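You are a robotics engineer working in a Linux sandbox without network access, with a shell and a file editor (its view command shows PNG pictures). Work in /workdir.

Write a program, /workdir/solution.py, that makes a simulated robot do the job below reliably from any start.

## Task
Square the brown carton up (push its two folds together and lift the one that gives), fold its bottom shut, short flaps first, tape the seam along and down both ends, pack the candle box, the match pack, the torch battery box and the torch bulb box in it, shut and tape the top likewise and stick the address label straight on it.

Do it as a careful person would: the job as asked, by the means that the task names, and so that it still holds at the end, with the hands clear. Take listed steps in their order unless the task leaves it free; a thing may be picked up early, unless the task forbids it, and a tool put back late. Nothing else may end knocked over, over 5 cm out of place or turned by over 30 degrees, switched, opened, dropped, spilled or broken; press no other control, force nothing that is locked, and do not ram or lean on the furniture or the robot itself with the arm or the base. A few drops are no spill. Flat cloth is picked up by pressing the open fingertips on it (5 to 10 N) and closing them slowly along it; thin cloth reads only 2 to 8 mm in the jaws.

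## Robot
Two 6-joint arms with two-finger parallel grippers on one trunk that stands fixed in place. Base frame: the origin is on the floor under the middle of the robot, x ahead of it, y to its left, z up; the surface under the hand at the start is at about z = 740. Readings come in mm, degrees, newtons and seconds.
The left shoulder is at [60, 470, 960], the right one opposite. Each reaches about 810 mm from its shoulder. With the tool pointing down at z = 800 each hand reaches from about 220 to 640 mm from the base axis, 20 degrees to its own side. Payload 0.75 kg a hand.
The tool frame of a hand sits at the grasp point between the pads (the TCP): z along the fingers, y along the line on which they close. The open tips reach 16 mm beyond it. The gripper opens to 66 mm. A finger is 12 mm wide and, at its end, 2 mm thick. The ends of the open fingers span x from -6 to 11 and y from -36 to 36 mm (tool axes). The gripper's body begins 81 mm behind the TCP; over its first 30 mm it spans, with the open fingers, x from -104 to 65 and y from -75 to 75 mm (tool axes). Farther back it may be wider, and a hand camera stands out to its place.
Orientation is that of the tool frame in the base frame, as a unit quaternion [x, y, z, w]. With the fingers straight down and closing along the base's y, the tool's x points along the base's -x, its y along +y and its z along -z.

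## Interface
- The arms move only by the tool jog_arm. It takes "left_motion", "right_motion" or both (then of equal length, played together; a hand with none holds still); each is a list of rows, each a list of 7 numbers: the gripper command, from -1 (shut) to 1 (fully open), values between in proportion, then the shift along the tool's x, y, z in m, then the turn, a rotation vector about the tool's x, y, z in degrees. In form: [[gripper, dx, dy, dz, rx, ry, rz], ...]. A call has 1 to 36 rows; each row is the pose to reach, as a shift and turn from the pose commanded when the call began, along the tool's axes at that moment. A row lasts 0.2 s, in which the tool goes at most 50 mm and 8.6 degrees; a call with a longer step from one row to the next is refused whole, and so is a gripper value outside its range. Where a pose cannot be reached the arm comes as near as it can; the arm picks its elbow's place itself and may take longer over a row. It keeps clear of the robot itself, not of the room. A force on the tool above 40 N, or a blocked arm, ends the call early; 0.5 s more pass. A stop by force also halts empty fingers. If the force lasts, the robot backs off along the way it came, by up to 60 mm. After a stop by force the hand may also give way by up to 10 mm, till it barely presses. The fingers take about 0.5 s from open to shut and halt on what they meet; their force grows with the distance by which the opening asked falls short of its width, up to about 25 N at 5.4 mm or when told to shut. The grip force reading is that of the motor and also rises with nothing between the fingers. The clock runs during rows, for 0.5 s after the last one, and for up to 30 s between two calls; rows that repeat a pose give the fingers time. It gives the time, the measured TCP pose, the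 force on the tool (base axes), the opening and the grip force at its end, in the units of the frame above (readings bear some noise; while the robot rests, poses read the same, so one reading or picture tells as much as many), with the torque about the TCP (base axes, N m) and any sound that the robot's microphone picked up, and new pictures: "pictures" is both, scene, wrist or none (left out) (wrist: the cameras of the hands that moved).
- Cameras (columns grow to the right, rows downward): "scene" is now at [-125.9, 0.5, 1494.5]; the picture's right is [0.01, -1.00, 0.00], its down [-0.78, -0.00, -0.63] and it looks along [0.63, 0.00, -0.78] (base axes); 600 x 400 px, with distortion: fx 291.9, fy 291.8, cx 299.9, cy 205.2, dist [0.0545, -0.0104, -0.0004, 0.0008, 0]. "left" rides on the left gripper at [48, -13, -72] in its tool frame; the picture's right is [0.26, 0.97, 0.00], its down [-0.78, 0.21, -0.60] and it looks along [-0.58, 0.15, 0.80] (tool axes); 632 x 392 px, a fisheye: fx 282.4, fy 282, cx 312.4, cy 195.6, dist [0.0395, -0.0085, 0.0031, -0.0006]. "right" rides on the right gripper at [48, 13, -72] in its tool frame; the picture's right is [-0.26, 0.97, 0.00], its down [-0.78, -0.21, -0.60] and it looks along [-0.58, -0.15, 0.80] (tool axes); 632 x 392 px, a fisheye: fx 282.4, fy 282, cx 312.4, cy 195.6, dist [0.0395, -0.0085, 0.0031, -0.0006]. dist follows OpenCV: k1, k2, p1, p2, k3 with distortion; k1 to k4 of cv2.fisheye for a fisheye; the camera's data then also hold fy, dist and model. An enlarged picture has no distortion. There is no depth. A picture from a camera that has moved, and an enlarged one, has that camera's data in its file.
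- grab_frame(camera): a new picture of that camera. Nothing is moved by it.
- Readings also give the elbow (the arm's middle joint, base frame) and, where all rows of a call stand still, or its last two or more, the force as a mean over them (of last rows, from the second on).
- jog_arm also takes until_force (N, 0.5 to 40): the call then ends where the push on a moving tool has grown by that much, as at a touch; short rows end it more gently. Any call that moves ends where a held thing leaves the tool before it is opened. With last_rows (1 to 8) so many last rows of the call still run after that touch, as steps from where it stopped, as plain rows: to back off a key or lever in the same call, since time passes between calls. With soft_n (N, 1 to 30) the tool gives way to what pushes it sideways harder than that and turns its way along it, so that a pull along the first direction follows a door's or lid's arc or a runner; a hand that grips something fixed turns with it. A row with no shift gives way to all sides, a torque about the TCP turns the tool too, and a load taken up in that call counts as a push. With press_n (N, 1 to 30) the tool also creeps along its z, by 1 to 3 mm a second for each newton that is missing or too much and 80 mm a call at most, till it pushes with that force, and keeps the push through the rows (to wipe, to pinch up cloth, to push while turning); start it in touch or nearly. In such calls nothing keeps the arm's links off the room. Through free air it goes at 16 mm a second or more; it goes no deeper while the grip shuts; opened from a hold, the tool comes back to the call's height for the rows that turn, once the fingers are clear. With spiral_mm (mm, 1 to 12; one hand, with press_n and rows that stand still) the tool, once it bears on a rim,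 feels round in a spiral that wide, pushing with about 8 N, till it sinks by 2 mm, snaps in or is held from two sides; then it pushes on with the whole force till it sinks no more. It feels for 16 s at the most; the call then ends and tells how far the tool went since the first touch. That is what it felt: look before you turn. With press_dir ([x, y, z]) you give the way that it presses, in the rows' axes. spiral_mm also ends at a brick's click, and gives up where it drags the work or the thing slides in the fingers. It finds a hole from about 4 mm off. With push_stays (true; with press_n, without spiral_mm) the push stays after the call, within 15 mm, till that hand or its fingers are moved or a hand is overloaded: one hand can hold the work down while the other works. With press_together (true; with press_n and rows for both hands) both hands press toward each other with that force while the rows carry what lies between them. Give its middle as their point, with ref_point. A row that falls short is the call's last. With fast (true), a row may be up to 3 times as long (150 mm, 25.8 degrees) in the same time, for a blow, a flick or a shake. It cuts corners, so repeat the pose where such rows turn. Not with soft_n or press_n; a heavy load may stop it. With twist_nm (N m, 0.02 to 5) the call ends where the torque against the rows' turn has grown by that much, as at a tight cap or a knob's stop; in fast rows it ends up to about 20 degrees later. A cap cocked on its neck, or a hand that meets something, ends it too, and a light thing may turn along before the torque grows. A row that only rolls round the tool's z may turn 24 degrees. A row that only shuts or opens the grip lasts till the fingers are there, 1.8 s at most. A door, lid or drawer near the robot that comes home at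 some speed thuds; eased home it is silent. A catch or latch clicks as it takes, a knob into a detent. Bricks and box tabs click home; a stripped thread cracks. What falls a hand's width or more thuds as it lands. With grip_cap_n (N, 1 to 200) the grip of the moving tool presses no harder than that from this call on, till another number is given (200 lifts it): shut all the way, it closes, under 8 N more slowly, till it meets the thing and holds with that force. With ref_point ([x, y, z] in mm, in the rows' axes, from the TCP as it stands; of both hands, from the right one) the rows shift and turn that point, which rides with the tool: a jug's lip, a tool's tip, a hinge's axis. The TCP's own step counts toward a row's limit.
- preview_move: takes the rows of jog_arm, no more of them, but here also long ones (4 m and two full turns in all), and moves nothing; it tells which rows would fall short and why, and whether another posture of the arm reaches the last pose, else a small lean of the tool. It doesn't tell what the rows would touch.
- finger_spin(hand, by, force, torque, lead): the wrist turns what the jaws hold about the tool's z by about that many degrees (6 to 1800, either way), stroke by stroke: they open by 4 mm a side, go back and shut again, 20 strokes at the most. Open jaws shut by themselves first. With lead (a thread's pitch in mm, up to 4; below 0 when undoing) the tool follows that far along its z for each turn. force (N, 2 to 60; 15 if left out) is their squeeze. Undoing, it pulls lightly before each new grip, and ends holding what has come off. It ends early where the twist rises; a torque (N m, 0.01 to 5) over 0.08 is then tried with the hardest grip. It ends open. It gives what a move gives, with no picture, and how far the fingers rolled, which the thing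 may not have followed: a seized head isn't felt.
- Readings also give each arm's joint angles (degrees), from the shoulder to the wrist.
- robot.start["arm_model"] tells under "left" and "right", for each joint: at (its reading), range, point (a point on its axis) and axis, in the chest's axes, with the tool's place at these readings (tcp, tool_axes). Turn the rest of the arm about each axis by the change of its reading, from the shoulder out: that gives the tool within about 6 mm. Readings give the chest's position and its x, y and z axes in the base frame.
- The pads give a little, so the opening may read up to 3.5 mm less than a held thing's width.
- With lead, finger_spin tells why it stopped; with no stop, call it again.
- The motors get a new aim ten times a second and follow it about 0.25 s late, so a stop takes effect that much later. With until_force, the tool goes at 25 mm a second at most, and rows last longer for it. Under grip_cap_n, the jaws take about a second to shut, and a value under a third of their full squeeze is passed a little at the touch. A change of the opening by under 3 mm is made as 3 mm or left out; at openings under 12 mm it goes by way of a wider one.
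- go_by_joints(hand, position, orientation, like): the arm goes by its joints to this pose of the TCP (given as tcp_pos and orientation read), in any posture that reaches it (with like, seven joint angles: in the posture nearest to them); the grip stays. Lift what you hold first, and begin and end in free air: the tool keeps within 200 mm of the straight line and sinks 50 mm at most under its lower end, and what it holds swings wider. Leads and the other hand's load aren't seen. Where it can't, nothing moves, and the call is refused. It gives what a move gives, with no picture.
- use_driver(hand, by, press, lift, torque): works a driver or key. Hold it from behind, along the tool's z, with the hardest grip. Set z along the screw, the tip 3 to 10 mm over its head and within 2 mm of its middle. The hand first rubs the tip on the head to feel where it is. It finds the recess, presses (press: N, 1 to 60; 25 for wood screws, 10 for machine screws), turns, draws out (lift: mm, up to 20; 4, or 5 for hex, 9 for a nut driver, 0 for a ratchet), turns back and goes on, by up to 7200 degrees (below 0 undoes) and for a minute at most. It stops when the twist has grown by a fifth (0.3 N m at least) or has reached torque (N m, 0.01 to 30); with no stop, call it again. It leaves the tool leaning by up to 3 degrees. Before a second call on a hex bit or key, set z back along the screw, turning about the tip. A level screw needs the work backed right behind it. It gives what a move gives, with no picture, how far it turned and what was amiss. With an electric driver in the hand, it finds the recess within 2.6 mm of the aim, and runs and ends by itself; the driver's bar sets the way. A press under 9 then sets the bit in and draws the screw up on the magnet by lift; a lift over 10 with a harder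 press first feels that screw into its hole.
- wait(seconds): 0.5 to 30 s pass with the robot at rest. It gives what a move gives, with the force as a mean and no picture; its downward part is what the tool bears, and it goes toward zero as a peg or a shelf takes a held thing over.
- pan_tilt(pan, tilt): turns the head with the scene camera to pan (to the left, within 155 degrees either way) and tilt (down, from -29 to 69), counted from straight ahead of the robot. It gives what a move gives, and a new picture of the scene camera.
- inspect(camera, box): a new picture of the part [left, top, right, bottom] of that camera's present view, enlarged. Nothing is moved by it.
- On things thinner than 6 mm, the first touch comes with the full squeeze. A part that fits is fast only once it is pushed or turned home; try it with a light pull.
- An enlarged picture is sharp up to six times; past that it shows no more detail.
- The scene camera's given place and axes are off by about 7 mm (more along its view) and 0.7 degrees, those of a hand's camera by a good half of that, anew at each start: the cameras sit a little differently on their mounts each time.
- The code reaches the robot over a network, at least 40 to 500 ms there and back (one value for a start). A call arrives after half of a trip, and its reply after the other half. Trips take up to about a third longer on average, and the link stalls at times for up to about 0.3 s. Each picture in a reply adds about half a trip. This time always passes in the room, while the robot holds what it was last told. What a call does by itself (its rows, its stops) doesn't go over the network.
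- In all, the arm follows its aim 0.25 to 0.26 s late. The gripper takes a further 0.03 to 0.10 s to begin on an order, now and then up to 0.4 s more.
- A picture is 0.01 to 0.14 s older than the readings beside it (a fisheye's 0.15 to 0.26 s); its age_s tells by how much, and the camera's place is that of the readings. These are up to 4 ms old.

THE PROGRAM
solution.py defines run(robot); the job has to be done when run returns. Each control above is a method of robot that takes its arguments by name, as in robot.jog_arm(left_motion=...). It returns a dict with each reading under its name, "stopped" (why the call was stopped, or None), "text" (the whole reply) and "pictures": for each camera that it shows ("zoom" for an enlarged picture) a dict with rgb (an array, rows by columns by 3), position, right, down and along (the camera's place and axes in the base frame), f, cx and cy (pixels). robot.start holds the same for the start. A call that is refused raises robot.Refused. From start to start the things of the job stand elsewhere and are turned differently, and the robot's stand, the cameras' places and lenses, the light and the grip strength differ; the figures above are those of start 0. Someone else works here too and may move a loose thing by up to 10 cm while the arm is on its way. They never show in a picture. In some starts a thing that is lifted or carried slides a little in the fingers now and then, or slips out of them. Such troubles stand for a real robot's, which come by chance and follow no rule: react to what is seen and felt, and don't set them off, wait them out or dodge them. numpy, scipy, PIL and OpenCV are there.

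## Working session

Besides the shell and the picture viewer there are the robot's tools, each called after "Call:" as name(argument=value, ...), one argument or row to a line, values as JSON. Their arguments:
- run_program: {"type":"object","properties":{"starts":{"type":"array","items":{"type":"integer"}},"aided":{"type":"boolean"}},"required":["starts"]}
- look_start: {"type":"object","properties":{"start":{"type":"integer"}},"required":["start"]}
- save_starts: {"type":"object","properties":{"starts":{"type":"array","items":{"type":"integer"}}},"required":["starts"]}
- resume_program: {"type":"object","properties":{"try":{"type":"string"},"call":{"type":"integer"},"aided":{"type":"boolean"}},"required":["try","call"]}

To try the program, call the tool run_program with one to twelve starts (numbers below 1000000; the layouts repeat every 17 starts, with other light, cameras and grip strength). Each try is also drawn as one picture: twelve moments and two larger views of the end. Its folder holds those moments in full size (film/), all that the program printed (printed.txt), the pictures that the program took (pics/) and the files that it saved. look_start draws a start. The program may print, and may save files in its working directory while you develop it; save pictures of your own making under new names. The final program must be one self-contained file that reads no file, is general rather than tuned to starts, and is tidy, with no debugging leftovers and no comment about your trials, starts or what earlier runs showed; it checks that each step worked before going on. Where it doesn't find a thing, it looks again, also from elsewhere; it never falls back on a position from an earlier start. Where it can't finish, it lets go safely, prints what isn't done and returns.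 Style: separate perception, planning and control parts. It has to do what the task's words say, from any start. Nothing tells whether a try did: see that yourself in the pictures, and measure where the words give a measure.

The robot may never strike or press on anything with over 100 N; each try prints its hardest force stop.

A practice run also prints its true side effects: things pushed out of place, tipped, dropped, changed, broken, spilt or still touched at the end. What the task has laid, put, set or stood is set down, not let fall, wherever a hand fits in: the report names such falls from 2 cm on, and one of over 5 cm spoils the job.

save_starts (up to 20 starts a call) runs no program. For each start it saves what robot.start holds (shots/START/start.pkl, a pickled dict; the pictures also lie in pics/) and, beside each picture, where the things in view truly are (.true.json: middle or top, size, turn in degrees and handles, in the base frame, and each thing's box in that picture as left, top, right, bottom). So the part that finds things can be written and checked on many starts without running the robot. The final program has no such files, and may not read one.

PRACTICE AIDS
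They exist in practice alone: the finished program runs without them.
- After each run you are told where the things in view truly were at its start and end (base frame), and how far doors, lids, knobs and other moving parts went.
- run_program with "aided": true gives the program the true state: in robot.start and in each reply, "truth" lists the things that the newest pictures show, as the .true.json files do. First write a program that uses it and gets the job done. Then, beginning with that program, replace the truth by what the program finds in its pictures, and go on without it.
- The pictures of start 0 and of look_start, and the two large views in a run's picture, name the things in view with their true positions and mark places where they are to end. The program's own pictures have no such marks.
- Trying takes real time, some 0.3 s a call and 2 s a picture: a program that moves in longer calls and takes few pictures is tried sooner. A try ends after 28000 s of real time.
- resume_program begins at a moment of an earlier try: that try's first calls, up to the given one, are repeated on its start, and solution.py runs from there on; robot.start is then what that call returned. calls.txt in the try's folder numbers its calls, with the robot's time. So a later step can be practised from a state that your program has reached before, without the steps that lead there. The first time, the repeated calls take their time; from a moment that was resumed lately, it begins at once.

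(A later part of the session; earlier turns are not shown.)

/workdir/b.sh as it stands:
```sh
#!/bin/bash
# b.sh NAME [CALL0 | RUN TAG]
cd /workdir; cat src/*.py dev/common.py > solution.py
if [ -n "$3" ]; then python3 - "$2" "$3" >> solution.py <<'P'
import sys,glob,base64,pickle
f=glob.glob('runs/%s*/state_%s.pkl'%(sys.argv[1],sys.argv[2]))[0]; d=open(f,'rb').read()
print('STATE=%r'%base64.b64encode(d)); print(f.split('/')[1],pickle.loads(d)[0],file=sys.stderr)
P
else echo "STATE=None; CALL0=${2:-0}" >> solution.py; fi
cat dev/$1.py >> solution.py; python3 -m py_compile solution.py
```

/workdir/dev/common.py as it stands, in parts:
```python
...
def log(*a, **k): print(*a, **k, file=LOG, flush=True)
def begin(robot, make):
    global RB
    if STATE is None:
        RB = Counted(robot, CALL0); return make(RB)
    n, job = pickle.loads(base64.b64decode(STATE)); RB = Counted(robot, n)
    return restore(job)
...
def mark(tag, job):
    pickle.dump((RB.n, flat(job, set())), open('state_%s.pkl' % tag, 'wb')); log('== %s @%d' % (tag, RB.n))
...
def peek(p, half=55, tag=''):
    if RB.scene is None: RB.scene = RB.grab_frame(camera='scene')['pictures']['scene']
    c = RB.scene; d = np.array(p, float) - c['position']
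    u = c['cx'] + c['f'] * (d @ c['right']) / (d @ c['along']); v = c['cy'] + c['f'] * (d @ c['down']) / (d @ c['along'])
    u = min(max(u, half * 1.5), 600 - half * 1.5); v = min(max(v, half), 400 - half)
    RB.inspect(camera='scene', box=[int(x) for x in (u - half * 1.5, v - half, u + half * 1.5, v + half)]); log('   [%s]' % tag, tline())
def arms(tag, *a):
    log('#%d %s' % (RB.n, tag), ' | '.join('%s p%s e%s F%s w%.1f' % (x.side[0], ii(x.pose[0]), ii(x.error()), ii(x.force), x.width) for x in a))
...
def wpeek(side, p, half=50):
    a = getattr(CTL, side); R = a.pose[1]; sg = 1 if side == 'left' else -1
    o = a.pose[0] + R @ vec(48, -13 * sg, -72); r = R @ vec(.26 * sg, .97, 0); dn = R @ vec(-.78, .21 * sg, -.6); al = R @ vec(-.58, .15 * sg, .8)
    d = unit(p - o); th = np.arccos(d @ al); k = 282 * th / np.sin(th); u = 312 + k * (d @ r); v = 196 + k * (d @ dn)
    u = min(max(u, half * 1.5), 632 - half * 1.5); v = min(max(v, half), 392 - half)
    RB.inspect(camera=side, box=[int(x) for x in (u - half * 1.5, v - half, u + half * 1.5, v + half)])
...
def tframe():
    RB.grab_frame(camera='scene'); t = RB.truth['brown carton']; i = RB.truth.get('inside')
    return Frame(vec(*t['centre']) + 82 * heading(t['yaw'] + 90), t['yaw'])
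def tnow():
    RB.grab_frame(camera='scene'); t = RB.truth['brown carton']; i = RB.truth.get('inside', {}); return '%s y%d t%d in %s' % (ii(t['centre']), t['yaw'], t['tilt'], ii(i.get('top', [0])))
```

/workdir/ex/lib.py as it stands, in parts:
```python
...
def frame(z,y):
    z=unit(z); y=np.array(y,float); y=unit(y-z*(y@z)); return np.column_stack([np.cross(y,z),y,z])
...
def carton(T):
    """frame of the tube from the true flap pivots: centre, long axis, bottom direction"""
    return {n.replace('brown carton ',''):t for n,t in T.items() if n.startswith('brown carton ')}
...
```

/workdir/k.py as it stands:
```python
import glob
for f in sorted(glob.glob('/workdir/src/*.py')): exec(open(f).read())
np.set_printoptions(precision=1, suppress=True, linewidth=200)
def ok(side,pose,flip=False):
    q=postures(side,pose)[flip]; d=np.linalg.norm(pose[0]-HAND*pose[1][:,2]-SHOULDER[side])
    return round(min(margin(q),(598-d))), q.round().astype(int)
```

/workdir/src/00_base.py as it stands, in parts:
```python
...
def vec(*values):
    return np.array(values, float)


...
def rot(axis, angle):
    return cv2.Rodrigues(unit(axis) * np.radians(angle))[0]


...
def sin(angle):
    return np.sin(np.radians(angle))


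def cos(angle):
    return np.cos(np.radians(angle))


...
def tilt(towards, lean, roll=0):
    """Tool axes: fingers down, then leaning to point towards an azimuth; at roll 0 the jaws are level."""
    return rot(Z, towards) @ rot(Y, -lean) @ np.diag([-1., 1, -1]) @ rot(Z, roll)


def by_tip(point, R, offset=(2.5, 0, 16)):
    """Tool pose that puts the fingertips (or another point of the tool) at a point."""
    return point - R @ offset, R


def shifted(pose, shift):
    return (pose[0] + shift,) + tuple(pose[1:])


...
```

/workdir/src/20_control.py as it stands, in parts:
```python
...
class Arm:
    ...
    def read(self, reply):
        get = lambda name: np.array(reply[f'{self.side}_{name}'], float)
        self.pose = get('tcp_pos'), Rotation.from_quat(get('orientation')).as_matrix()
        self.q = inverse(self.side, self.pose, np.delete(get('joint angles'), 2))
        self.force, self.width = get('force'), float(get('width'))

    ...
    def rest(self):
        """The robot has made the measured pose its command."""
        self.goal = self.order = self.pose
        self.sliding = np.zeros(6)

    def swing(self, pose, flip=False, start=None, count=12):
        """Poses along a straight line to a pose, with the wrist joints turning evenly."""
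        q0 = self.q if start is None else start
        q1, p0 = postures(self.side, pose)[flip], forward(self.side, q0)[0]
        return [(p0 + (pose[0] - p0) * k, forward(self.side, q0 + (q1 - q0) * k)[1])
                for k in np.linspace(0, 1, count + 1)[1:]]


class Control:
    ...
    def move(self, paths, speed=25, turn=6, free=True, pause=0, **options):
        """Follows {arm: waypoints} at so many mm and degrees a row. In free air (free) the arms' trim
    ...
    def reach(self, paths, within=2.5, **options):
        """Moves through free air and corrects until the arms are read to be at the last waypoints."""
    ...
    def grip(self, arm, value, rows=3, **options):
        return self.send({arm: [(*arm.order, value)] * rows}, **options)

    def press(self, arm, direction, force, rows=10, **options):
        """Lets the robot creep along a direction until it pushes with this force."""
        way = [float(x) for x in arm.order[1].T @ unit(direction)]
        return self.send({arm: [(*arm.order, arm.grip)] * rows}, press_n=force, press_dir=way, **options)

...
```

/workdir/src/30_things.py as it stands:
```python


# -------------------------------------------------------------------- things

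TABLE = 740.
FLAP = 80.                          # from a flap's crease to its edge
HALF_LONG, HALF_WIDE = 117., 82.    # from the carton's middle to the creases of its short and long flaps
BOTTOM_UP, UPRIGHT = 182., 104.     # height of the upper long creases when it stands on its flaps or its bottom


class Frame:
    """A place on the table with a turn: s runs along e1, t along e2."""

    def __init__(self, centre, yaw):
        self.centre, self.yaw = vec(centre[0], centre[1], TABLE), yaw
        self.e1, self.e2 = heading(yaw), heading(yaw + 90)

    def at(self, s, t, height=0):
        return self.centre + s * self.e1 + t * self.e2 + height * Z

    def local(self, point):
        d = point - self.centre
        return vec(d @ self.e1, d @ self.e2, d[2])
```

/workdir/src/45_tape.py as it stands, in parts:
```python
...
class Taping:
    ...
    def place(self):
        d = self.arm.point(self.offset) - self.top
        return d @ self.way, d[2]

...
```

```bash
cd /workdir; cat ex/lib.py; for f in e4 overbend e7 e9 e10 e12 e15 e13; do echo "#### $f"; cat ex/$f.py; done
```

```text
import numpy as np, pickle, json
from scipy.spatial.transform import Rotation as Rot, Slerp
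np.set_printoptions(precision=1,suppress=True,linewidth=200)
A=lambda *a: np.array(a,float)
def unit(v):
    v=np.array(v,float); return v/np.linalg.norm(v)
def rot(ax,deg): return Rot.from_rotvec(unit(ax)*np.radians(deg)).as_matrix()
def Rz(d): return rot([0,0,1],d)
def Ry(d): return rot([0,1,0],d)
def Rx(d): return rot([1,0,0],d)
DOWN=np.diag([-1.,1,-1])
def frame(z,y):
    z=unit(z); y=np.array(y,float); y=unit(y-z*(y@z)); return np.column_stack([np.cross(y,z),y,z])
def ang(R): return np.degrees(np.linalg.norm(Rot.from_matrix(R).as_rotvec()))
def rv(R): return Rot.from_matrix(R).as_rotvec(degrees=True)
def ii(v): return '('+','.join('%d'%round(x) for x in v)+')'
class Bot:
    def __init__(s,robot):
        s.r=robot; s.last=robot.start; s.cmd={}; s.g={}; s.n=0
        for h in ('left','right'):
            s.cmd[h]=s.pose(h); w=s.last[h+'_width']; s.g[h]=1. if w>63 else -1.
    def pose(s,h):
        return np.array(s.last[h+'_tcp_pos'],float),Rot.from_quat(s.last[h+'_orientation']).as_matrix()
    def upd(s,r):
        s.n+=1
        if 'left_tcp_pos' in r or 'right_tcp_pos' in r: s.last={**s.last,**r}
        return r
    def rep(s,tag,hs=('left','right')):
        r=s.last; o='#%d %s t=%.1f'%(s.n,tag,r['time'])
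        for h in hs:
            p,R=s.pose(h); c,C=s.cmd[h]
            o+=' | %s p%s dp%s dR%s F%s w%.1f'%(h[0].upper(),ii(p),ii(p-c),ii(rv(R@C.T)),ii(r[h+'_force']),r[h+'_width'])
        if r.get('stopped'): o+=' STOP '+str(r['stopped'])[:130]
        if r.get('sound'): o+='\n   SOUND '+str(r['sound'])
        print(o)
    def q(s,h): return np.array(s.last[h+'_joint angles'],float)[[0,1,3,4,5,6]]
    def gof(s,h,p,R,flip=False):
        q=ik(h,p,R,flip); return s.goj(h,p,R,[float(x) for x in np.insert(q,2,0)])
    def sync(s,h): s.cmd[h]=s.pose(h)
    def goj(s,h,p,R,like=None):
        kw={'like':like} if like is not None else {}
        r=s.upd(s.r.go_by_joints(hand=h,position=[float(x) for x in p],orientation=[float(x) for x in Rot.from_matrix(R).as_quat()],**kw))
        s.cmd[h]=(np.array(p,float),R); return r
    def path(s,paths,v=30,w=7,hold=0,**kw):
        """paths: hand -> list of (p,R,g) (None keeps); all hands the same count"""
        hs=list(paths); rows={h:[] for h in hs}; cur={h:(*s.cmd[h],s.g[h]) for h in hs}
        for k in range(len(paths[hs[0]])):
            nx={}; n=1
            for h in hs:
                wp=tuple(paths[h][k])+(None,)*3
                nx[h]=tuple(c if x is None else x for c,x in zip(cur[h],wp))
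                n=max(n,int(np.ceil(np.linalg.norm(nx[h][0]-cur[h][0])/v-1e-6)),int(np.ceil(ang(cur[h][1].T@nx[h][1])/w-1e-6)))
            for h in hs:
                d=rv(cur[h][1].T@nx[h][1])
                for i in range(1,n+1):
                    rows[h].append((cur[h][0]+(np.array(nx[h][0])-cur[h][0])*i/n,cur[h][1]@Rot.from_rotvec(d*i/n,degrees=True).as_matrix(),nx[h][2]))
                cur[h]=(np.array(nx[h][0],float),nx[h][1],nx[h][2])
        for h in hs: rows[h]+=[rows[h][-1]]*hold
        for h in hs:
            m,k,q=follow(h,s.q(h),rows[h])
            if m<0: print('WARN margin',h,round(m),k,len(rows[h]),q)
        N=len(rows[hs[0]]); pics=kw.pop('pictures','none')
        for a in range(0,N,36):
            arg={}; start=dict(s.cmd)
            for h in hs:
                p0,R0=s.cmd[h]
                arg[h+'_motion']=[[float(g)]+[float(x) for x in R0.T@(p-p0)/1000]+[float(x) for x in rv(R0.T@R)] for p,R,g in rows[h][a:a+36]]
            r=s.upd(s.r.jog_arm(**arg,pictures=pics if a+36>=N else 'none',**kw))
            for h in hs:
                p,R,g=rows[h][a:a+36][-1]; s.cmd[h]=(p,R); s.g[h]=g
            if 'short' in r['text']: print('SHORT',[l for l in r['text'].split('\n') if 'short' in l])
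            if r['stopped'] or 'short' in r['text']:
                for h in hs:
                    if 'on the row' in str(r['stopped']):
                        P=np.array([start[h][0]]+[x[0] for x in rows[h][a:a+36]]); k=min(int(r['stopped'].split('row ')[1].split()[0].strip(':')),len(P)-1)
                        m=s.pose(h)[0]; d=P[k]-P[k-1]; t=(m-P[k-1])@d/max(d@d,1e-9)
                        s.cmd[h]=(P[k-1]+d*t,rows[h][a+k-1][1])
                    else: s.sync(h)
                break
        return r
    def go(s,h,p=None,R=None,g=None,**kw): return s.path({h:[(p,R,g)]},**kw)
    def by(s,h,d,R=None,g=None,**kw): return s.path({h:[(s.cmd[h][0]+np.array(d,float),R,g)]},**kw)
    def grip(s,h,g,**kw): return s.path({h:[(None,None,g)]},**kw)
    def grab(s,c): return s.upd(s.r.grab_frame(camera=c))
    def zoom(s,c,box): return s.upd(s.r.inspect(camera=c,box=[int(x) for x in box]))
    def zoom_at(s,p,half=60,pic=None):
        c=pic or s.scene; d=np.array(p,float)-c['position']
        u=c['cx']+c['f']*(d@c['right'])/(d@c['along']); v=c['cy']+c['f']*(d@c['down'])/(d@c['along'])
        u=min(max(u,half*1.5),600-half*1.5); v=min(max(v,half),400-half)
        return s.zoom('scene',[u-half*1.5,v-half,u+half*1.5,v+half])
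    def head(s,pan,tilt):
        r=s.upd(s.r.pan_tilt(pan=pan,tilt=tilt)); s.scene=r['pictures']['scene']; return r
def truth(r,short=True):
    T={t['name']:t for t in (r.get('truth') or [])}
    o=[]
    for n in sorted(T):
        t=T[n]
        if 'moves' in t:
            w=n.replace('brown carton ','').split()
            if t['now']!=0: o.append('%s=%d'%(''.join(x[0] for x in w),t['now']))
        elif not short or n=='brown carton' or 'gun' in n: o.append('%s %s y%d t%s'%(n.split()[-1],[int(x) for x in t.get('centre',t.get('top'))],t.get('yaw'),t.get('tilt')))
    print('   TRUTH','; '.join(o)); return T
CAM={'left':(A(48,-13,-72),A(.26,.97,0),A(-.58,.15,.8)),'right':(A(48,13,-72),A(-.26,.97,0),A(-.58,-.15,.8))}
def cam_pose(h,at,look,right):
    """tool pose that puts the hand camera at `at` looking along `look`"""
    o,r,a=CAM[h]; a=unit(a); r=unit(r-a*(r@a)); M=np.column_stack([r,np.cross(a,r),a])
    a2=unit(look); r2=np.array(right,float); r2=unit(r2-a2*(r2@a2)); R=np.column_stack([r2,np.cross(a2,r2),a2])@M.T
    return np.array(at,float)-R@o,R
SH={'left':A(60,470,960),'right':A(60,-470,960)}
LO=A(-175,-104,2,-175,-105,-175); HI=A(175,70,178,175,126,175)
def ik(h,p,R,flip=False):
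    U=np.hypot(59.5,300); F=300.; a0=np.arctan2(59.5,300)
    d=np.array(p)-199.7*R[:,2]-SH[h]; q1=np.arctan2(d[1],d[0]); r=np.hypot(d[0],d[1])
    c=(r*r+d[2]**2-U*U-F*F)/(2*U*F)
    if abs(c)>1: return None
    de=np.arccos(c); q2=np.arctan2(r,d[2])-np.arctan2(F*np.sin(de),U+F*np.cos(de))-a0; q4=de+a0
    W=(Rz(np.degrees(q1))@Ry(np.degrees(q2+q4))).T@R
    q6=np.arccos(np.clip(W[2,2],-1,1)); q5=np.arctan2(W[1,2],W[0,2]); q7=np.arctan2(W[2,1],-W[2,0])
    q=np.degrees([q1,q2,q4,q5,q6,q7])
    if flip: q[3]+=180; q[4]*=-1; q[5]+=180
    q=(q+180)%360-180
    if h=='left': q[[0,3,5]]*=-1
    return q
def margin(h,p,R):
    q=ik(h,p,R)
    return -99 if q is None else min((q-LO).min(),(HI-q).min(),q[2]-22)
def tilt(az,t,roll=0):
    """tool pointing down, leaning so that it points toward azimuth az by t degrees; closing line level for roll 0"""
    return Rz(az)@Ry(-t)@DOWN@Rz(roll)
def tip(p,R,o=(2.5,0,16)): return np.array(p,float)-R@np.array(o,float)
Z=A(0,0,1)
def gunG(trav,phi,n=A(0,0,-1)):
    """gun axes for travel direction trav on a surface with inward normal n, contact angle phi"""
    t=unit(trav); c,s=np.cos(np.radians(phi)),np.sin(np.radians(phi))
    u=c*n+s*t; v=s*n-c*t
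    return np.column_stack([u,v,np.cross(u,v)])
GT=36.; GREL=(A(-179,32,-3),tilt(0,GT))
def gun2tool(ro,G): return np.array(ro,float)+G@GREL[0],G@GREL[1]
def pick_gun(b,c,yaw):
    G=Rz(yaw); ro=np.array(c,float)+G@A(141.5,-50.5,0); p,R=gun2tool(ro,G)
    b.path({'right':[(p+Z*150,R,0.5),(p+Z*40,R,0.5)]},hold=2)
    e=b.pose('right')[0]-b.cmd['right'][0]
    b.go('right',p-e,R,v=10,hold=2); b.rep('at',['right'])
    b.grip('right',-1); b.rep('grip',['right'])
    b.by('right',Z*120,v=10,hold=3); b.rep('lift',['right'])
GREL=(A(-180,32,-3),tilt(0,28,180))
GHOLD=(A(-180,32,-3),tilt(0,53,180))
def gun_hold(ro,G): return np.array(ro,float)+G@GHOLD[0],G@GHOLD[1]
def pdir(b,h,d): return [float(x) for x in b.cmd[h][1].T@unit(d)]
def touch(b,h,d=-Z,f=4,n=10,**kw):
    r=b.by(h,Z*0,hold=n,press_n=f,press_dir=pdir(b,h,d),**kw); b.sync(h); return r

def follow(h,q,rows):
    worst=(999,0,q)
    for k,r in enumerate(rows):
        c=[ik(h,r[0],r[1],f) for f in (False,True)]
        if c[0] is None: return -99,k,None
        c=[q+(x-q+180)%360-180 for x in c]; q=min(c,key=lambda x:abs(x-q).sum())
        m=min((q-LO).min(),(HI-q).min(),q[2]-22)
        if m<worst[0]: worst=(m,k,q)
    return worst
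def carton(T):
    """frame of the tube from the true flap pivots: centre, long axis, bottom direction"""
    return {n.replace('brown carton ',''):t for n,t in T.items() if n.startswith('brown carton ')}
def tube(T):
    """middle of the walls, long axis e1, axis toward the bottom flaps, from the true flap pivots"""
    C=carton(T); P=lambda n:A(*C[n]['pivot'])
    for n,t in C.items():
        if 'pivot' in t and 'flap' in n: print('    ',''.join(w[0] for w in n.split()),ii(t['pivot']),t['axis'],t['now'])
def best(b,h,opts):
    """opts: list of waypoint lists; goes by joints to the start of the one with most margin"""
    sc=[]
    for i,w in enumerate(opts):
        for f in (False,True):
            q=ik(h,*w[0][:2],f)
            if q is not None: sc.append((min(follow(h,q,w)[0],15)-abs(q-b.q(h))[3:].max()/100,i,f))
    m,i,f=max(sc); print('best',h,round(m),i,f); b.gof(h,*opts[i][0][:2],f); return opts[i]
def track(b,paths,lim=16,step=1,rep=None,**kw):
    """follow waypoints, feeding the read error of each piece into the next"""
    hs=list(paths); n=len(paths[hs[0]])
    for a in range(0,n,step):
        off={h:np.clip(b.cmd[h][0]-b.pose(h)[0],-lim,lim) for h in hs}
        r=b.path({h:[(w[0]+off[h],)+tuple(w[1:]) for w in paths[h][a:a+step]] for h in hs},**kw)
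        if rep is not None:
            print('   err',[ii(b.pose(h)[0]-paths[h][min(a+step,n)-1][0]) for h in hs],[ii(b.last[h+'_force']) for h in hs],r['stopped'] or '',end=''); rep()
        if r['stopped']: return r
    return r
def arc(hinge,out,th,r,off):
    t=np.radians(th); return hinge+r*(Z*np.cos(t)-out*np.sin(t))+off*(out*np.cos(t)+Z*np.sin(t))
def box(T):
    """middle of the hinge plane of the standing tube and its axes"""
    t=T['brown carton']; e1=Rz(t['yaw'])[:,0]; e2=Rz(t['yaw'])[:,1]
    return A(*t['centre'][:2],t['centre'][2]+47)+e2*80,t['yaw'],e1,e2
def fk(h,q):
    q=np.array(q,float)
    if h=='left': q[[0,3,5]]*=-1
    U=np.hypot(59.5,300); a0=np.degrees(np.arctan2(59.5,300))
    W=Rz(q[0]); F=W@Ry(q[1]+q[2]); R=F@Rz(q[3])@Ry(q[4])@Rz(q[5])
    return SH[h]+W@Ry(q[1]+a0)@A(0,0,U)+F[:,2]*300+R[:,2]*199.7,R
def jway(b,h,p,R,g=None,flip=False,q0=None,n=12):
    """waypoints along a straight line of the TCP with the wrist joints interpolated"""
    q0=b.q(h) if q0 is None else q0; q1=ik(h,p,R,flip); p0=fk(h,q0)[0]
    return [(p0+(np.array(p)-p0)*k,fk(h,q0+(q1-q0)*k)[1],g) for k in np.linspace(0,1,n+1)[1:]]
#### e4
def run(robot):
    b=Bot(robot)
    b.head(-25,50)
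    c=A(330,-265,740); yaw=-90; e1=Rz(yaw)[:,0]
    m=c+e1*80+Z*30
    b.path({'right':[(m+Z*100,DOWN,1),(m+Z*5,DOWN,1)]},hold=2); touch(b,'right',f=5)
    b.by('right',A(70,15,0),v=8,press_n=5,press_dir=pdir(b,'right',-Z)); b.rep('drag',['right']); b.sync('right'); b.by('right',Z*60)
    T=truth(b.zoom_at(c+e1*80,70)); c=A(*T['brown carton']['centre'][:2],740); yaw=T['brown carton']['yaw']; e1=Rz(yaw)[:,0]
    RL=tilt(yaw,47); RR=lambda t: tilt(yaw+180,t,90); LOW=(0,-33,16)
    pl=tip(c-e1*128+Z*2,RL); pr=tip(c+e1*288+Z*3,RR(25),LOW)
    b.path({'left':[(pl+Z*150,RL,1),(pl+Z*22,RL,1)],'right':[(pr+Z*100,RR(25),1),(pr+Z*12,RR(25),1)]},hold=2); b.rep('above')
    r=touch(b,'left',f=3); touch(b,'right',f=2); b.rep('down')
    pl=b.cmd['left'][0]; pr=b.cmd['right'][0]
    b.go('right',pr-e1*45+Z*2,v=5); b.rep('push')
    b.by('right',Z*20-e1*20,v=5); b.rep('lift'); T=truth(b.zoom_at(c+e1*80,70))
    for k in range(6):
        if T['brown carton left wall']['now']>8: break
        b.by('right',-e1*10+Z*4,v=3); b.rep('push'); T=truth(b.zoom_at(c+e1*80,70))
    else: return
    c=A(*T['brown carton']['centre'][:2],740)
    C=lambda t: c+e1*(115+160*np.cos(np.radians(t)))+Z*(160*np.sin(np.radians(t)))
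    for t,k,d in ((45,35,4),(60,45,6),(70,45,8),(80,45,10)):
        b.go('right',tip(C(t)-Z*d,RR(k),LOW),RR(k),v=8); b.rep('arc%d'%t); T=truth(b.zoom_at(c+e1*80+Z*70,60))
#### overbend
def run(robot):
    b=Bot(robot); e1=A(0,-1,0); c=A(318,-243,740)
    RR=lambda t: tilt(90,t,90); LOW=(0,-33,16)
    b.cmd['right']=(A(322,-382,931),RR(45))
    b.head(-25,52); look=lambda: truth(b.zoom_at(c+e1*30+Z*70,66))
    robot.wait(seconds=30); robot.wait(seconds=30); look()
    W=lambda t,r: c+e1*(115+r*np.cos(np.radians(t)))+Z*(r*np.sin(np.radians(t)))
    b.path({'right':[(tip(W(t,160),RR(45),LOW),RR(45),None) for t in (60,45,30)]+[(tip(W(27,220),RR(45),LOW),RR(45),None)]},v=10); b.rep('back'); T=look()
    c=A(*T['brown carton']['centre'][:2],742); t0=T['brown carton left wall']['now']
    RB=tilt(-90,35); BAR=(13,0,-8)
    bar=lambda t,r=162: (tip(W(t,r),RB,BAR),RB,1)
    p=bar(t0)[0]
    print(ik('right',p,RB))
    b.path({'right':[(p+e1*25+Z*110,tilt(90,0,90),1),(p+e1*25+Z*90,RB,1),(p+e1*18,RB,1)]},v=15); b.rep('near'); look()
    b.path({'right':[bar(t0,156)]+[bar(t,156) for t in (40,50,60)]},v=6); b.rep('60'); look()
    def arc(t1,t2,f):
        tm=np.radians((t1+t2)/2); d=-(e1*np.cos(tm)+Z*np.sin(tm))
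        b.by('right',W(t2,160)-W(t1,160),v=4,hold=3,press_n=f,press_dir=pdir(b,'right',d)); b.rep('arc%d'%t2); b.sync('right'); return look()
    T=arc(60,78,6); t=T['brown carton left wall']['now']
    T=arc(t,88,10)
    touch(b,'right',f=12,n=4,push_stays=True); b.rep('press')
    pl=b.pose('left')[0]; b.sync('left')
    b.path({'left':[(pl-e1*20+Z*30,None,None),(pl-e1*200+Z*200,None,None)]},v=15); b.rep('left off'); T=look()
    t=T['brown carton left wall']['now']
    if t<60: return
    T=arc(t,108,10)
    c=A(*T['brown carton']['centre'][:2],742); t=T['brown carton left wall']['now']
    if t<95: return
    p0=b.cmd['right'][0]-W(t,160)
    for ths in ((120,130),(138,145)):
        b.path({'right':[(p0+W(t,158),None,None) for t in ths]},v=6); b.rep('arc %d'%ths[-1],['right']); look()
    b.path({'right':[(p0+W(t,r),None,None) for t,r in ((130,162),(110,168),(90,175),(75,230))]},v=10); b.rep('off'); look()
    robot.wait(seconds=20); look()
#### e7
def stand(b,hinge,yaw,c2,yaw2,look):
    h='right'; B0=Rz(yaw+90); dip=25; Rg=tilt(0,90,-90)
    hg=A(-211,0,165); E0=hinge-B0@hg
    def P(B,E,be,g=-1,d=A(0,0,0)): return E+B@(hg+Ry(be)@A(-50,0,0))+d,B@Ry(be)@Rg,g
    R=B0@Ry(dip)@Rg; p=hinge+B0@A(-50,0,8)
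    b.gof(h,p+B0@A(-70,0,90),R); b.path({h:[(p+B0@A(-62,0,8),R,1),(p,R,1)]},v=10,hold=1); b.rep('at flap',[h]); look(hinge)
    b.path({h:[P(B0,E0,dip,-0.5),P(B0,E0,dip)]},v=5,hold=3); b.rep('pinch',[h]); look(hinge)
    W=[]
    for a in range(10,91,10):
        k=a/90; W.append(P(B0@Ry(a),E0+k*(c2+B0@A(-82,0,0)-E0),dip*(1-k),d=Z*10))
    b.path({h:W[:4]},v=15,w=4); b.rep('40',[h]); look(c2+Z*120)
    b.path({h:W[4:]},v=15,w=4); b.rep('90',[h]); look(c2+Z*120)
    W=[]
    for k in np.linspace(0,1,6)[1:]:
        Bz=Rz(yaw+90+(yaw2-yaw)*k); W.append(P(Bz@Ry(90),c2+Bz@A(-82,0,0),0,d=Z*5))
    b.path({h:W},v=15,w=4); b.rep('yaw',[h]); look(c2+Z*120)
    b.grip(h,0,hold=2); b.by(h,Z*70); b.rep('off',[h])
def run(robot):
    b=Bot(robot)
    b.head(-25,48); look=lambda p: truth(b.zoom_at(p,80))
    b.go('right',b.cmd['right'][0]+Z*80+A(0,-30,0))
    stand(b,A(263,-242.5,905),-88,A(350,-180,740),-40,look)
    tube(look(A(350,-180,870)))
#### e9
def arc(hinge,out,th,r,off):
    t=np.radians(th); return hinge+r*(Z*np.cos(t)-out*np.sin(t))+off*(out*np.cos(t)+Z*np.sin(t))
def run(robot):
    b=Bot(robot); m=A(376,-200,918); yaw=-38; e1=Rz(yaw)[:,0]; e2=Rz(yaw)[:,1]
    b.head(-22,48); look=lambda p=m: truth(b.zoom_at(p,62))
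    hb=A(423,-134,922); hinge=hb-e1*113-e2*24-Z*4
    R=tilt(yaw,50,180); P=lambda t,r=70,o=5:(tip(arc(hinge,-e1,t,r,o)+Z*0,R),R,-1)
    b.path({'left':[P(0,70,40),P(0,70,15)]},v=15,hold=1); b.rep('near',['left']); b.grab('left'); look()
    for t in (0,8,16,24,32,40,50):
        b.path({'left':[P(t)]},v=4,hold=1); b.rep('fold%d'%t,['left']); look()
    b.grab('left')
    b.path({'left':[P(20),P(0,70,30)]},v=8); b.rep('off'); look()
#### e10
def run(robot):
    b=Bot(robot); m=A(376,-200,918); yaw=-38; e1=Rz(yaw)[:,0]; e2=Rz(yaw)[:,1]
    b.head(-22,48); look=lambda p=m: truth(b.zoom_at(p,62))
    hb=A(423,-134,922); hinge=hb-e1*113-Z*4
    def P(t,r=68,o=5):
        R=tilt(yaw,50-max(0,t-70)*0.5,180); s=np.interp(t,(40,80),(24,78))
        return tip(arc(hinge-e2*s,-e1,t,r,o)+Z*10,R),R,-1
    track(b,{'left':[P(10),P(40),P(60),P(80),P(100,62),P(120,58),P(135,55)]},v=8,rep=look)
    track(b,{'left':[P(90,50,10),P(60,50,70)]},v=15,rep=look)
    R=tilt(yaw,70,180); p=tip(hinge-e2*78-e1*6-Z*10,R)
    track(b,{'left':[(p-e1*30+Z*70,R,1),(p-e1*20,R,1),(p,R,1)]},v=15,rep=look)
    b.grip('right',0.2,hold=2); b.by('right',-b.cmd['right'][1][:,2]*70); T=look(); tube(T)
    hinge=A(*carton(T)['right bottom flap']['pivot']); opts=[]
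    for roll in (0,180):
        def P(t,r=68,o=5):
            R=tilt(yaw+180,30-max(0,t-70)*0.2,roll); return tip(arc(hinge,e1,t,r,o)+Z*3,R),R,-1
        opts.append([P(0,110,40),P(0,68,30),P(0),P(20),P(40),P(60),P(80),P(100,62),P(120,58),P(135,55),P(90,50,10),P(60,50,70)])
    W=best(b,'right',opts)
    track(b,{'right':W[1:]},v=8,rep=look)
    b.by('left',-e1*30+Z*30); tube(look())
#### e12
def run(robot):
    b=Bot(robot); m=A(352,-219,918); h='right'; H=('left','right')
    b.head(-25,48); look=lambda p=m: truth(b.zoom_at(p,62))
    b.path({'left':[(b.cmd['left'][0]+Z*50,None,None),(b.cmd['left'][0]+A(-30,150,80),None,None)],h:[(b.cmd[h][0]+Z*50,None,None),(b.cmd[h][0]+Z*55,None,1)]})
    for sg in (1,-1):
        m,yaw,e1,e2=box(look()); R=tilt(yaw+90,25,0)
        def P(z,w):
            return tip(m+e1*sg*(119+(4 if w>30 else 0)-w/2)+e2*28+Z*z,R),R,w/33-1
        b.path({h:jway(b,h,*P(110,66))},v=20,w=8)
        track(b,{h:[P(50,66),P(0,66),P(-30,66),P(-30,40),P(-30,26),P(-30,17)]},v=8,rep=look,hold=1)
        track(b,{h:[P(-30,60),P(110,66)]},v=15); look()
#### e15
def run(robot):
    global GHOLD
    b=Bot(robot); m=A(336,-218,918); H=('left','right')
    b.head(-25,48); look=lambda p=m: truth(b.zoom_at(p,62))
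    sg={'left':-1,'right':1}
    m,yaw,e1,e2=box(look()); m=m+Z*4; RL=tilt(yaw-20,52,0)
    def Q(h,t,r,o=6):
        R=RL if h=='left' else tilt(yaw+90,35,-90); out=-e2*sg[h]
        s=-35+(np.interp(t,(40,85),(0,40)) if h=='right' else 0)
        return tip(arc(m+out*82+e1*s,out,t,r,o)+Z*(8 if h=='left' else 2),R),R,-1
    print(tilt(yaw+90,35,-90)[:,0]@e1)
    b.path({'right':jway(b,'right',*Q('right',0,125,50))},v=20,w=8)
    b.path({'left':jway(b,'left',*Q('left',0,125,50))},v=20,w=8)
    track(b,{h:[Q(h,*a) for a in ((0,68,45),(-8,68),(10,68),(25,66),(40,62),(55,58),(70,55),(85,52),(98,52))] for h in H},v=8,rep=look,lim=16)
    b.path({h:[(None,None,None)] for h in H},hold=8,press_n=5,press_dir=[0,0,1]); b.rep('press'); [b.sync(h) for h in H]; look()
    h='left'; p=b.cmd[h][0]; y=RL[:,1]*np.sign(RL[:,1]@e2); Rr=rot(np.cross(y,Z),-8)@RL
    b.path({h:[(p-y*25+Z*0,Rr,0.5)]},v=5,hold=3); b.rep('open',[h]); look(); b.grab(h)
    b.by(h,-Z*4,R=RL); touch(b,h,f=8,n=8,push_stays=True); b.rep('hold',[h]); look(); b.grab(h)
    b.by('right',Z*80-e2*40); look()
#### e13
def run(robot):
    global GHOLD
    b=Bot(robot); m=A(356,-249,922); h='right'
    g={'centre':(442,-627,769),'yaw':-6}
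    G=Rz(g['yaw']); ro=A(*g['centre'])+G@A(141.5,-50.5,0); p,R=gun2tool(ro,G)
    b.by(h,A(0,-60,20)); b.path({h:jway(b,h,p+Z*200,R,0.5)},w=8)
    track(b,{h:[(p+Z*60,R,0.5),(p+Z*25,R,0.5),(p,R,0.5)]},v=15,hold=1); b.rep('at',[h])
    b.grip(h,-1); b.rep('grip',[h]); b.by(h,Z*150,v=10,hold=3); b.rep('lift',[h]); truth(b.grab('scene'))
    GHOLD=(A(-180,32,-3),tilt(0,48,180))
    t=Rz(141)[:,0]; ro=m-t*190+Z*40
    b.by(h,Z*120)
    b.path({h:jway(b,h,*gun_hold(ro,gunG(t,0)))},v=20,w=5,hold=2); b.rep('hang',[h])
    b.head(-30,42); look=lambda p=m: truth(b.zoom_at(p,62)); look()
    track(b,{h:[gun_hold(m-t*140+Z*45,gunG(t,0)),gun_hold(m-t*100+Z*28,gunG(t,0))]},v=10,rep=look)
    r=touch(b,h,f=4,n=8); b.rep('press'); print(r['text'].split('\n')[0][:300],r['text'].split('\n')[-1][:300]); look(m-t*80)
    b.by(h,t*50,v=4,hold=2,press_n=4,press_dir=pdir(b,h,-Z)); b.rep('pull'); b.sync(h); look(m-t*80)
    b.by(h,Z*40+t*10,v=5); b.rep('up'); truth(b.zoom_at(m-t*80,34))
```

View /workdir/start0/pics/000_scene.png

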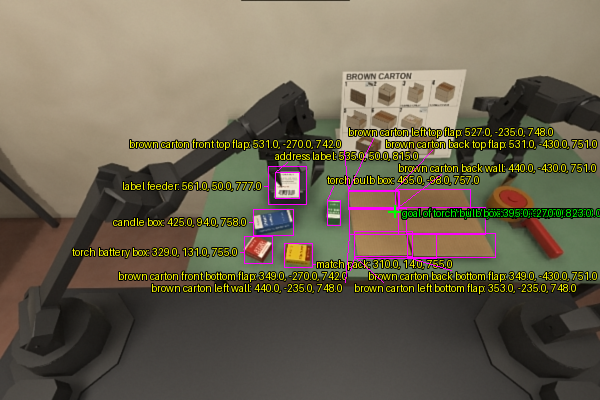

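```bash
cd /workdir; cat runs/068*/log.txt | cut -c1-200; python3 - <<'E'
import json
T=json.load(open([f for f in __import__('glob').glob('shots/7/pics/*scene*.true.json')][0]))
for t in (T if isinstance(T,list) else T.get('things',T)): print(json.dumps(t)[:330])
E
```

```text
(305,-309,871) y-41 t90 in (358,-247,916)
   [] bbf=90; carton (304,-308,871) y-41 t90; fbf=90; ftf=0; lbf=90; ltf=0; lw=92; rbf=90; rw=92
-35 125 (1,4,-7) (-1,2,4)
   [] bbf=90; bw=87; carton (305,-309,871) y-41 t90; fbf=90; lbf=90; ltf=0; lw=92; rbf=90; rw=92
0 145 (-1,0,-7) (-1,1,4)
   [] bbf=90; bw=87; carton (305,-311,871) y-40 t90; fbf=90; lbf=90; ltf=0; lw=92; rbf=90; rw=92
40 165 (0,1,-5) (0,2,4)
   [] bbf=90; bw=87; carton (309,-303,871) y-40 t90; fbf=90; lbf=90; ltf=0; lw=92; rbf=90; rw=92
80 180 (1,-1,-3) (-2,3,5)
   [] bbf=90; bw=87; carton (313,-294,872) y-41 t90; fbf=90; lbf=90; ltf=0; lw=92; rbf=90; rw=92
90 185 (7,0,-2) (-5,9,7)
   [] bbf=90; bw=87; carton (304,-311,871) y-39 t90; fbf=90; lbf=90; ltf=0; lw=92; rbf=90; rw=92
70 160 (9,-2,23) (-2,11,30)
   [] bbf=90; bw=87; carton (304,-324,871) y-38 t91; fbf=90; lbf=90; ltf=-1; lw=92; rbf=90; rtf=2; rw=92
60 142 (11,-6,38) (3,10,45)
  !#368 None ['right hand out of reach, approached as far as the arm can: row 14 (row 14: joint 5 at its end (1 is at the shoulder); short by 9.0 mm and 4.']
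Traceback (most recent call last):
  File "solution.py", line 549, in run
    try: f(robot)
         ~^^^^^^^
  File "solution.py", line 587, in run
    go((60,142,25),(60,260,60),speed=8); peek(K.at(0,20,100),80); mark('lying',[c])
    ~~^^^^^^^^^^^^^^^^^^^^^^^^^^^^^^^^^
  File "solution.py", line 579, in go
    if cut: raise Failed(cut)
            ^^^^^^^^^^^^^^^^^
<run_path>.Failed: out of reach

{"name": "brown carton", "centre": [330.0, -265.0, 742.0], "size": [230.0, 101.0, 4.0], "yaw": -90.0, "tilt": 0, "foot_top_z": [740.0, 743.0]}
{"name": "candle box", "centre": [289.0, 45.0, 758.0], "size": [50.0, 115.0, 36.0], "yaw": -2.0, "tilt": 0, "foot_top_z": [740.0, 776.0], "box": [213, 223, 256, 252]}
{"name": "brown carton inside", "top": [285.0, -265.0, 823.0], "size": [218.0, 148.0], "yaw": -90.0}
{"name": "match pack", "centre": [525.0, -58.0, 755.0], "size": [52.0, 74.0, 30.0], "yaw": 92.0, "tilt": 0, "foot_top_z": [740.0, 770.0], "box": [241, 161, 262, 186]}
{"name": "torch battery box", "centre": [397.0, 58.0, 755.0], "size": [54.0, 60.0, 31.0], "yaw": -83.0, "tilt": 0, "foot_top_z": [740.0, 771.0], "box": [213, 199, 237, 223]}
{"name": "torch bulb box", "centre": [463.0, 220.0, 757.0], "size": [40.0, 70.0, 34.0], "yaw": -5.0, "tilt": 0, "foot_top_z": [740.0, 774.0], "box": [156, 197, 184, 217]}
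{"name": "address label", "centre": [541.0, 89.0, 815.0], "size": [76.0, 114.0, 0.0], "yaw": -95.0, "tilt": 0, "foot_top_z": [814.0, 816.0], "box": [191, 154, 216, 184]}
{"name": "brown carton left wall", "centre": [330.0, -230.0, 748.0], "moves": "turns", "axis": [-1.0, 0.01, 0.0], "pivot": [329.0, -310.0, 749.0], "now": 2.0, "shut_open": [90.0, 0.0], "box": [289, 188, 344, 224]}
{"name": "brown carton left top flap", "centre": [417.0, -231.0, 748.0], "handles": [[450.0, -231.0, 748.0]], "moves": "turns", "axis": [0.01, 1.0, -0.03], "pivot": [377.0, -231.0, 748.0], "now": 0.0, "shut_open": [90.0, 0.0], "box": [283, 171, 332, 200]}
{"name": "brown carton left bottom flap", "centre": [243.0, -230.0, 748.0], "handles": [[210.0, -255.0, 749.0]], "moves": "turns", "axis": [-0.01, -1.0, 0.03], "pivot": [283.0, -230.0, 748.0], "now": 0.0, "shut_open": [90.0, 0.0], "box": [298, 210, 352, 241]}
{"name": "brown carton front top flap", "centre": [421.0, -266.0, 742.0], "handles": [[453.0, -267.0, 742.0]], "moves": "turns", "axis": [-0.01, -1.0, 0.0], "pivot": [380.0, -266.0, 742.0], "now": 0.0, "shut_open": [90.0, 0.0], "box": [283, 172, 333, 200]}
{"name": "brown carton front bottom flap", "centre": [238.0, -265.0, 742.0], "handles": [[206.0, -227.0, 742.0]], "moves": "turns", "axis": [0.01, 1.0, 0.0], "pivot": [279.0, -265.0, 742.0], "now": 0.0, "shut_open": [90.0, 0.0], "box": [298, 212, 353, 239]}
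{"name": "label feeder", "centre": [566.0, 87.0, 777.0], "size": [120.0, 118.0, 75.0], "yaw": -95.0, "tilt": 0, "foot_top_z": [740.0, 815.0], "box": [185, 149, 227, 191]}
{"name": "brown carton back wall", "centre": [328.0, -425.0, 751.0], "moves": "turns", "axis": [-1.0, 0.01, 0.0], "pivot": [327.0, -540.0, 749.0], "now": 178.0, "shut_open": [90.0, 0.0], "box": [333, 172, 408, 212]}
{"name": "brown carton back top flap", "centre": [420.0, -426.0, 751.0], "handles": [[452.0, -426.0, 751.0]], "moves": "turns", "axis": [0.01, 1.0, 0.0], "pivot": [379.0, -426.0, 751.0], "now": 0.0, "shut_open": [90.0, 0.0], "box": [326, 156, 393, 187]}
{"name": "brown carton back bottom flap", "centre": [237.0, -425.0, 751.0], "handles": [[204.0, -462.0, 751.0]], "moves": "turns", "axis": [-0.01, -1.0, 0.0], "pivot": [278.0, -425.0, 751.0], "now": 0.0, "shut_open": [90.0, 0.0], "box": [346, 194, 417, 226]}
```

```bash
cd /workdir; cat > t7.py <<'E'
exec(open('k.py').read())
def body(centre,yaw,angle,clear=0):
    B=rot(Z,yaw)@rot(X,-angle)
    return vec(centre[0],centre[1],TABLE+82*abs(sin(angle))+92*abs(cos(angle))+clear),B
def hand(b,a=30): return b[0]+b[1]@vec(97,-81,-50), b[1]@tilt(180,90-a)
for c0 in ((356,-247),(350,-150)):
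  for y1 in (-70,-88):
    print(c0,y1)
    p=hand(body(c0,-39,0)); print(' pre',ok('right',shifted(p,-p[1][:,2]*60)),ok('right',shifted(p,-p[1][:,2]*60+Z*100)))
    for k in np.linspace(0,1,7):
        c=np.array(c0)+(vec(330,-200)-c0)*k
        p=hand(body(c,-39+(y1+39)*k,90*k)); print('  ',round(90*k),p[0].round(),ok('right',p))
E
python3 t7.py
```

```text
(356, -247) -70
 pre (20, array([  -5,   50,   80,   30,  103, -154])) (13, array([  -5,   39,   80,   32,  113, -148]))
   0 [ 380. -371.  782.] (18, array([  -1,   49,   92,   32,   93, -157]))
   15 [ 358. -372.  823.] (29, array([  -1,   41,   98,   30,   96, -141]))
   30 [ 338. -367.  858.] (25, array([   1,   37,  101,   31,  101, -124]))
   45 [ 324. -356.  885.] (20, array([   2,   34,  103,   33,  106, -107]))
   60 [ 315. -342.  902.] (16, array([  3,  34, 104,  37, 110, -92]))
   75 [ 313. -325.  908.] (14, array([  4,  36, 105,  43, 112, -77]))
   90 [ 316. -308.  903.] (12, array([  5,  40, 105,  50, 114, -64]))
(356, -247) -88
 pre (20, array([  -5,   50,   80,   30,  103, -154])) (13, array([  -5,   39,   80,   32,  113, -148]))
   0 [ 380. -371.  782.] (18, array([  -1,   49,   92,   32,   93, -157]))
   15 [ 351. -372.  823.] (30, array([  -2,   40,  101,   32,   94, -140]))
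   30 [ 324. -365.  858.] (30, array([  -1,   33,  108,   34,   96, -123]))
   45 [ 303. -352.  885.] (27, array([  -1,   29,  113,   38,   99, -107]))
   60 [ 290. -334.  902.] (25, array([  0,  28, 117,  44, 101, -92]))
   75 [ 283. -316.  908.] (24, array([  0,  29, 121,  52, 102, -80]))
   90 [ 283. -299.  903.] (24, array([  0,  33, 124,  60, 102, -70]))
(350, -150) -70
 pre (21, array([   6,   49,   82,   38,   97, -147])) (20, array([   6,   38,   82,   40,  106, -140]))
   0 [ 374. -274.  782.] (21, array([  11,   49,   91,   42,   88, -151]))
   15 [ 353. -291.  823.] (28, array([  10,   42,   97,   39,   92, -135]))
   30 [ 334. -302.  858.] (28, array([   9,   37,  101,   38,   98, -119]))
   45 [ 321. -308.  885.] (23, array([   8,   34,  103,   39,  103, -104]))
   60 [ 313. -309.  902.] (18, array([  8,  34, 104,  42, 108, -89]))
   75 [ 312. -309.  908.] (15, array([  6,  36, 104,  45, 111, -76]))
   90 [ 316. -308.  903.] (12, array([  5,  40, 105,  50, 114, -64]))
(350, -150) -88
 pre (21, array([   6,   49,   82,   38,   97, -147])) (20, array([   6,   38,   82,   40,  106, -140]))
   0 [ 374. -274.  782.] (21, array([  11,   49,   91,   42,   88, -151]))
   15 [ 346. -291.  823.] (30, array([   9,   40,  101,   41,   90, -135]))
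   30 [ 320. -301.  858.] (33, array([   8,   33,  108,   41,   93, -119]))
   45 [ 300. -303.  885.] (30, array([   7,   29,  113,   44,   96, -104]))
   60 [ 288. -302.  902.] (27, array([  5,  28, 117,  49,  99, -90]))
   75 [ 282. -299.  908.] (25, array([  3,  29, 121,  54, 101, -79]))
   90 [ 283. -299.  903.] (24, array([  0,  33, 124,  60, 102, -70]))
```

```bash
cd /workdir; cat > t7.py <<'E'
exec(open('k.py').read())
def body(centre,yaw,angle,clear=0):
    B=rot(Z,yaw)@rot(X,-angle)
    return vec(centre[0],centre[1],TABLE+82*abs(sin(angle))+92*abs(cos(angle))+clear),B
def hand(b,a=30,s=97): return b[0]+b[1]@vec(s,-81,-50), b[1]@tilt(180,90-a)
for a in (-45,-70):
  print(a)
  for x in np.linspace(30,a,4): p=hand(body((350,-200),-88,90),x); print('  sw',ok('right',p))
  for k in np.linspace(0,1,7):
        c=vec(350,-200)+(vec(350,-150)-vec(350,-200))*k
        p=hand(body(c,-88+49*k,90+90*k),a,60); print('  ',round(90+90*k),p[0].round(),ok('right',p))
E
python3 t7.py
```

```text
-45
  sw (23, array([  0,  35, 120,  61, 103, -68]))
  sw (33, array([ -6,  29, 137,  78,  93, -76]))
  sw (24, array([ -6,  26, 154, 102,  90, -91]))
  sw (10, array([  13,   31,  168,  145,  105, -100]))
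   90 [ 302. -262.  903.] (12, array([ 30,  29, 165, 163, 104, -94]))
   105 [ 334. -256.  934.] (20, array([ 17,   4, 158, 137,  66, -67]))
   120 [ 366. -241.  952.] (35, array([ 14,   0, 143, 106,  52, -29]))
   135 [ 396. -219.  956.] (54, array([ 14,   6, 124,  79,  54,   4]))
   150 [ 421. -190.  944.] (52, array([ 18,  18, 104,  60,  64,  29]))
   165 [ 439. -158.  919.] (37, array([22, 33, 82, 48, 78, 47]))
   180 [ 448. -125.  882.] (19, array([27, 51, 55, 41, 95, 62]))
-70
  sw (23, array([  0,  35, 120,  61, 103, -68]))
  sw (35, array([ -7,  27, 143,  85,  91, -81]))
  sw (14, array([   3,   28,  164,  127,   98, -100]))
  sw (11, array([  59,   30,  167, -142,  104,  -79]))
   90 [ 302. -262.  903.] (17, array([  67,   27,  161, -135,   96,  -84]))
   105 [ 334. -256.  934.] (14, array([  47,   -2,  161, -161,   56,  -92]))
   120 [ 366. -241.  952.] (16, array([ 33, -11, 148, 159,  20, -63]))
   135 [ 396. -219.  956.] (48, array([ 28,  -4, 130,  66,  21,  27]))
   150 [ 421. -190.  944.] (62, array([ 28,   8, 110,  37,  41,  53]))
   165 [ 439. -158.  919.] (47, array([30, 23, 89, 26, 61, 63]))
   180 [ 448. -125.  882.] (28, array([34, 42, 63, 19, 82, 70]))
```

```bash
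cd /workdir; cat > t7.py <<'E'
exec(open('k.py').read())
def body(centre,yaw,angle,clear=0):
    B=rot(Z,yaw)@rot(X,-angle)
    return vec(centre[0],centre[1],TABLE+82*abs(sin(angle))+92*abs(cos(angle))+clear),B
def hand(b,a=30,s=97): return b[0]+b[1]@vec(s,-81,-50), b[1]@tilt(180,90-a)
c0=vec(350,-150)
for c1 in (vec(350,-150),vec(370,-170)):
 for y1 in (-55,-65,-75):
  for a in (-35,-45):
    m1=min(ok('right',hand(body(c0+(c1-c0)*k,-39+(y1+39)*k,90*k)))[0] for k in np.linspace(0,1,7))
    m2=min(ok('right',hand(body(c1,y1,90),x,75))[0] for x in np.linspace(30,a,5))
    m3=[ok('right',hand(body(c1+(c0-c1)*k,y1+(-39-y1)*k,90+90*k),a,75))[0] for k in np.linspace(0,1,7)]
    print(c1,y1,a,m1,m2,m3)
E
python3 t7.py
```

```text
[ 350. -150.] -55 -35 0 2 [38, 46, 49, 46, 38, 27, 13]
[ 350. -150.] -55 -45 0 2 [39, 45, 56, 52, 44, 32, 17]
[ 350. -150.] -65 -35 9 11 [36, 44, 54, 49, 40, 28, 13]
[ 350. -150.] -65 -45 9 11 [29, 37, 51, 55, 46, 34, 17]
[ 350. -150.] -75 -35 17 18 [27, 36, 50, 52, 42, 30, 13]
[ 350. -150.] -75 -45 17 18 [22, 30, 44, 58, 48, 35, 17]
[ 370. -170.] -55 -35 -3 -1 [37, 44, 47, 45, 37, 27, 13]
[ 370. -170.] -55 -45 -3 -1 [39, 49, 54, 51, 43, 32, 17]
[ 370. -170.] -65 -35 6 8 [39, 47, 52, 48, 39, 28, 13]
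[ 370. -170.] -65 -45 6 8 [33, 40, 53, 54, 45, 33, 17]
[ 370. -170.] -75 -35 14 16 [30, 39, 52, 51, 42, 29, 13]
[ 370. -170.] -75 -45 14 16 [24, 33, 47, 57, 47, 34, 17]
```

```bash
cd /workdir; cat > src/55_flip.py <<'E'

LYING_YAW = -75     # a turn of the lying carton that the right wrist can follow


def rolled(frame, angle, clearance=0):
    """Middle and axes of the carton with its loose flaps, rolled away from the robot from standing on them."""
    height = HALF_WIDE * abs(sin(angle)) + (BOTTOM_UP / 2 + 1) * abs(cos(angle)) + clearance
    return frame.at(0, 0, height), rot(Z, frame.yaw) @ rot(X, -angle)


def turn_over(control, carton, place):
    """Pinches the right end of the front flap and rolls the carton over its long edges, onto its bottom."""
    arm, lying = control.right, Frame(carton.centre, LYING_YAW)

    def hand(frame, angle, slant, s, clearance=0, back=0):
        middle, B = rolled(frame, angle, clearance)
        R = B @ tilt(180, 90 - slant)
        return middle + B @ vec(s, 1 - HALF_WIDE, -50) - back * R[:, 2], R

    def roll(start, end, first, slant, s):
        return [hand(start.towards(end, k), first + 90 * k, slant, s, 8 if k < 1 else 2) for k in np.linspace(0, 1, 10)[1:]]

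    ready = hand(carton, 0, 30, 97, back=70)
    control.move({arm: [(*pose, 0.) for pose in arm.swing(shifted(ready, Z * 110))]}, turn=8)
    control.reach({arm: [ready]}, speed=15); peek(carton.at(100,-60,60),45); wpeek('right',carton.at(117,-80,40),100)
    control.move({arm: [hand(carton, 0, 30, 97)]}, speed=5, free=False, pause=1); arms('in',arm); wpeek('right',carton.at(117,-80,40),100)
    control.grip(arm, -1, 5); arms('pinch',arm)
    left = control.left
    left.rest(); control.move({left: [shifted(left.pose, Z * 50), shifted(left.pose, vec(0, 250, 120))]})
    path = roll(carton, lying, 0, 30, 97)
    for k in (0,3,6):
        control.move({arm: path[k:k+3]}, speed=12, turn=5, free=False); peek(carton.at(0,0,100),75); arms('roll',arm)
    control.grip(arm, 0)
    control.move({arm: [hand(lying, 90, slant, s) for slant, s in ((0, 92), (-45, 75))]}, turn=8, free=False, pause=1)
    control.grip(arm, -1, 5); arms('pinch',arm); peek(carton.at(0,0,100),75)
    path = roll(lying, place, 90, -45, 75)
    for k in (0,3,6):
        control.move({arm: path[k:k+3]}, speed=12, turn=5, free=False); peek(place.at(0,0,100),75); arms('roll',arm)
    control.grip(arm, 0)
    control.move({arm: [shifted(arm.goal, Z * 80)]}, speed=15); peek(place.at(0,0,100),75)
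E
python3 - <<'E'
s=open('src/30_things.py').read()
s=s.rstrip('\n')+'''

    def towards(self, other, share):
        return Frame(self.centre + (other.centre - self.centre) * share, self.yaw + (other.yaw - self.yaw) * share)

'''
open('src/30_things.py','w').write(s)
E
cat > dev/a3.py <<'E'
@guarded
def run(robot):
    global CTL
    c,=begin(robot,Control); L,R=c.left,c.right; CTL=c
    K=tframe()
    RL=tilt(-88,70); pl=by_tip(K.at(0,40,184),RL)
    c.move({L:[p+(-1,) for p in L.swing(shifted(pl,Z*70))]}); c.reach({L:[shifted(pl,Z*25)]}); c.press(L,-Z,10,12,push_stays=True)
    turn_over(c,K,Frame((350,-150),-39)); log(tnow()); mark('upright',[c])
E
./b.sh a3 065 laid
```

```text
065_start7 341
```

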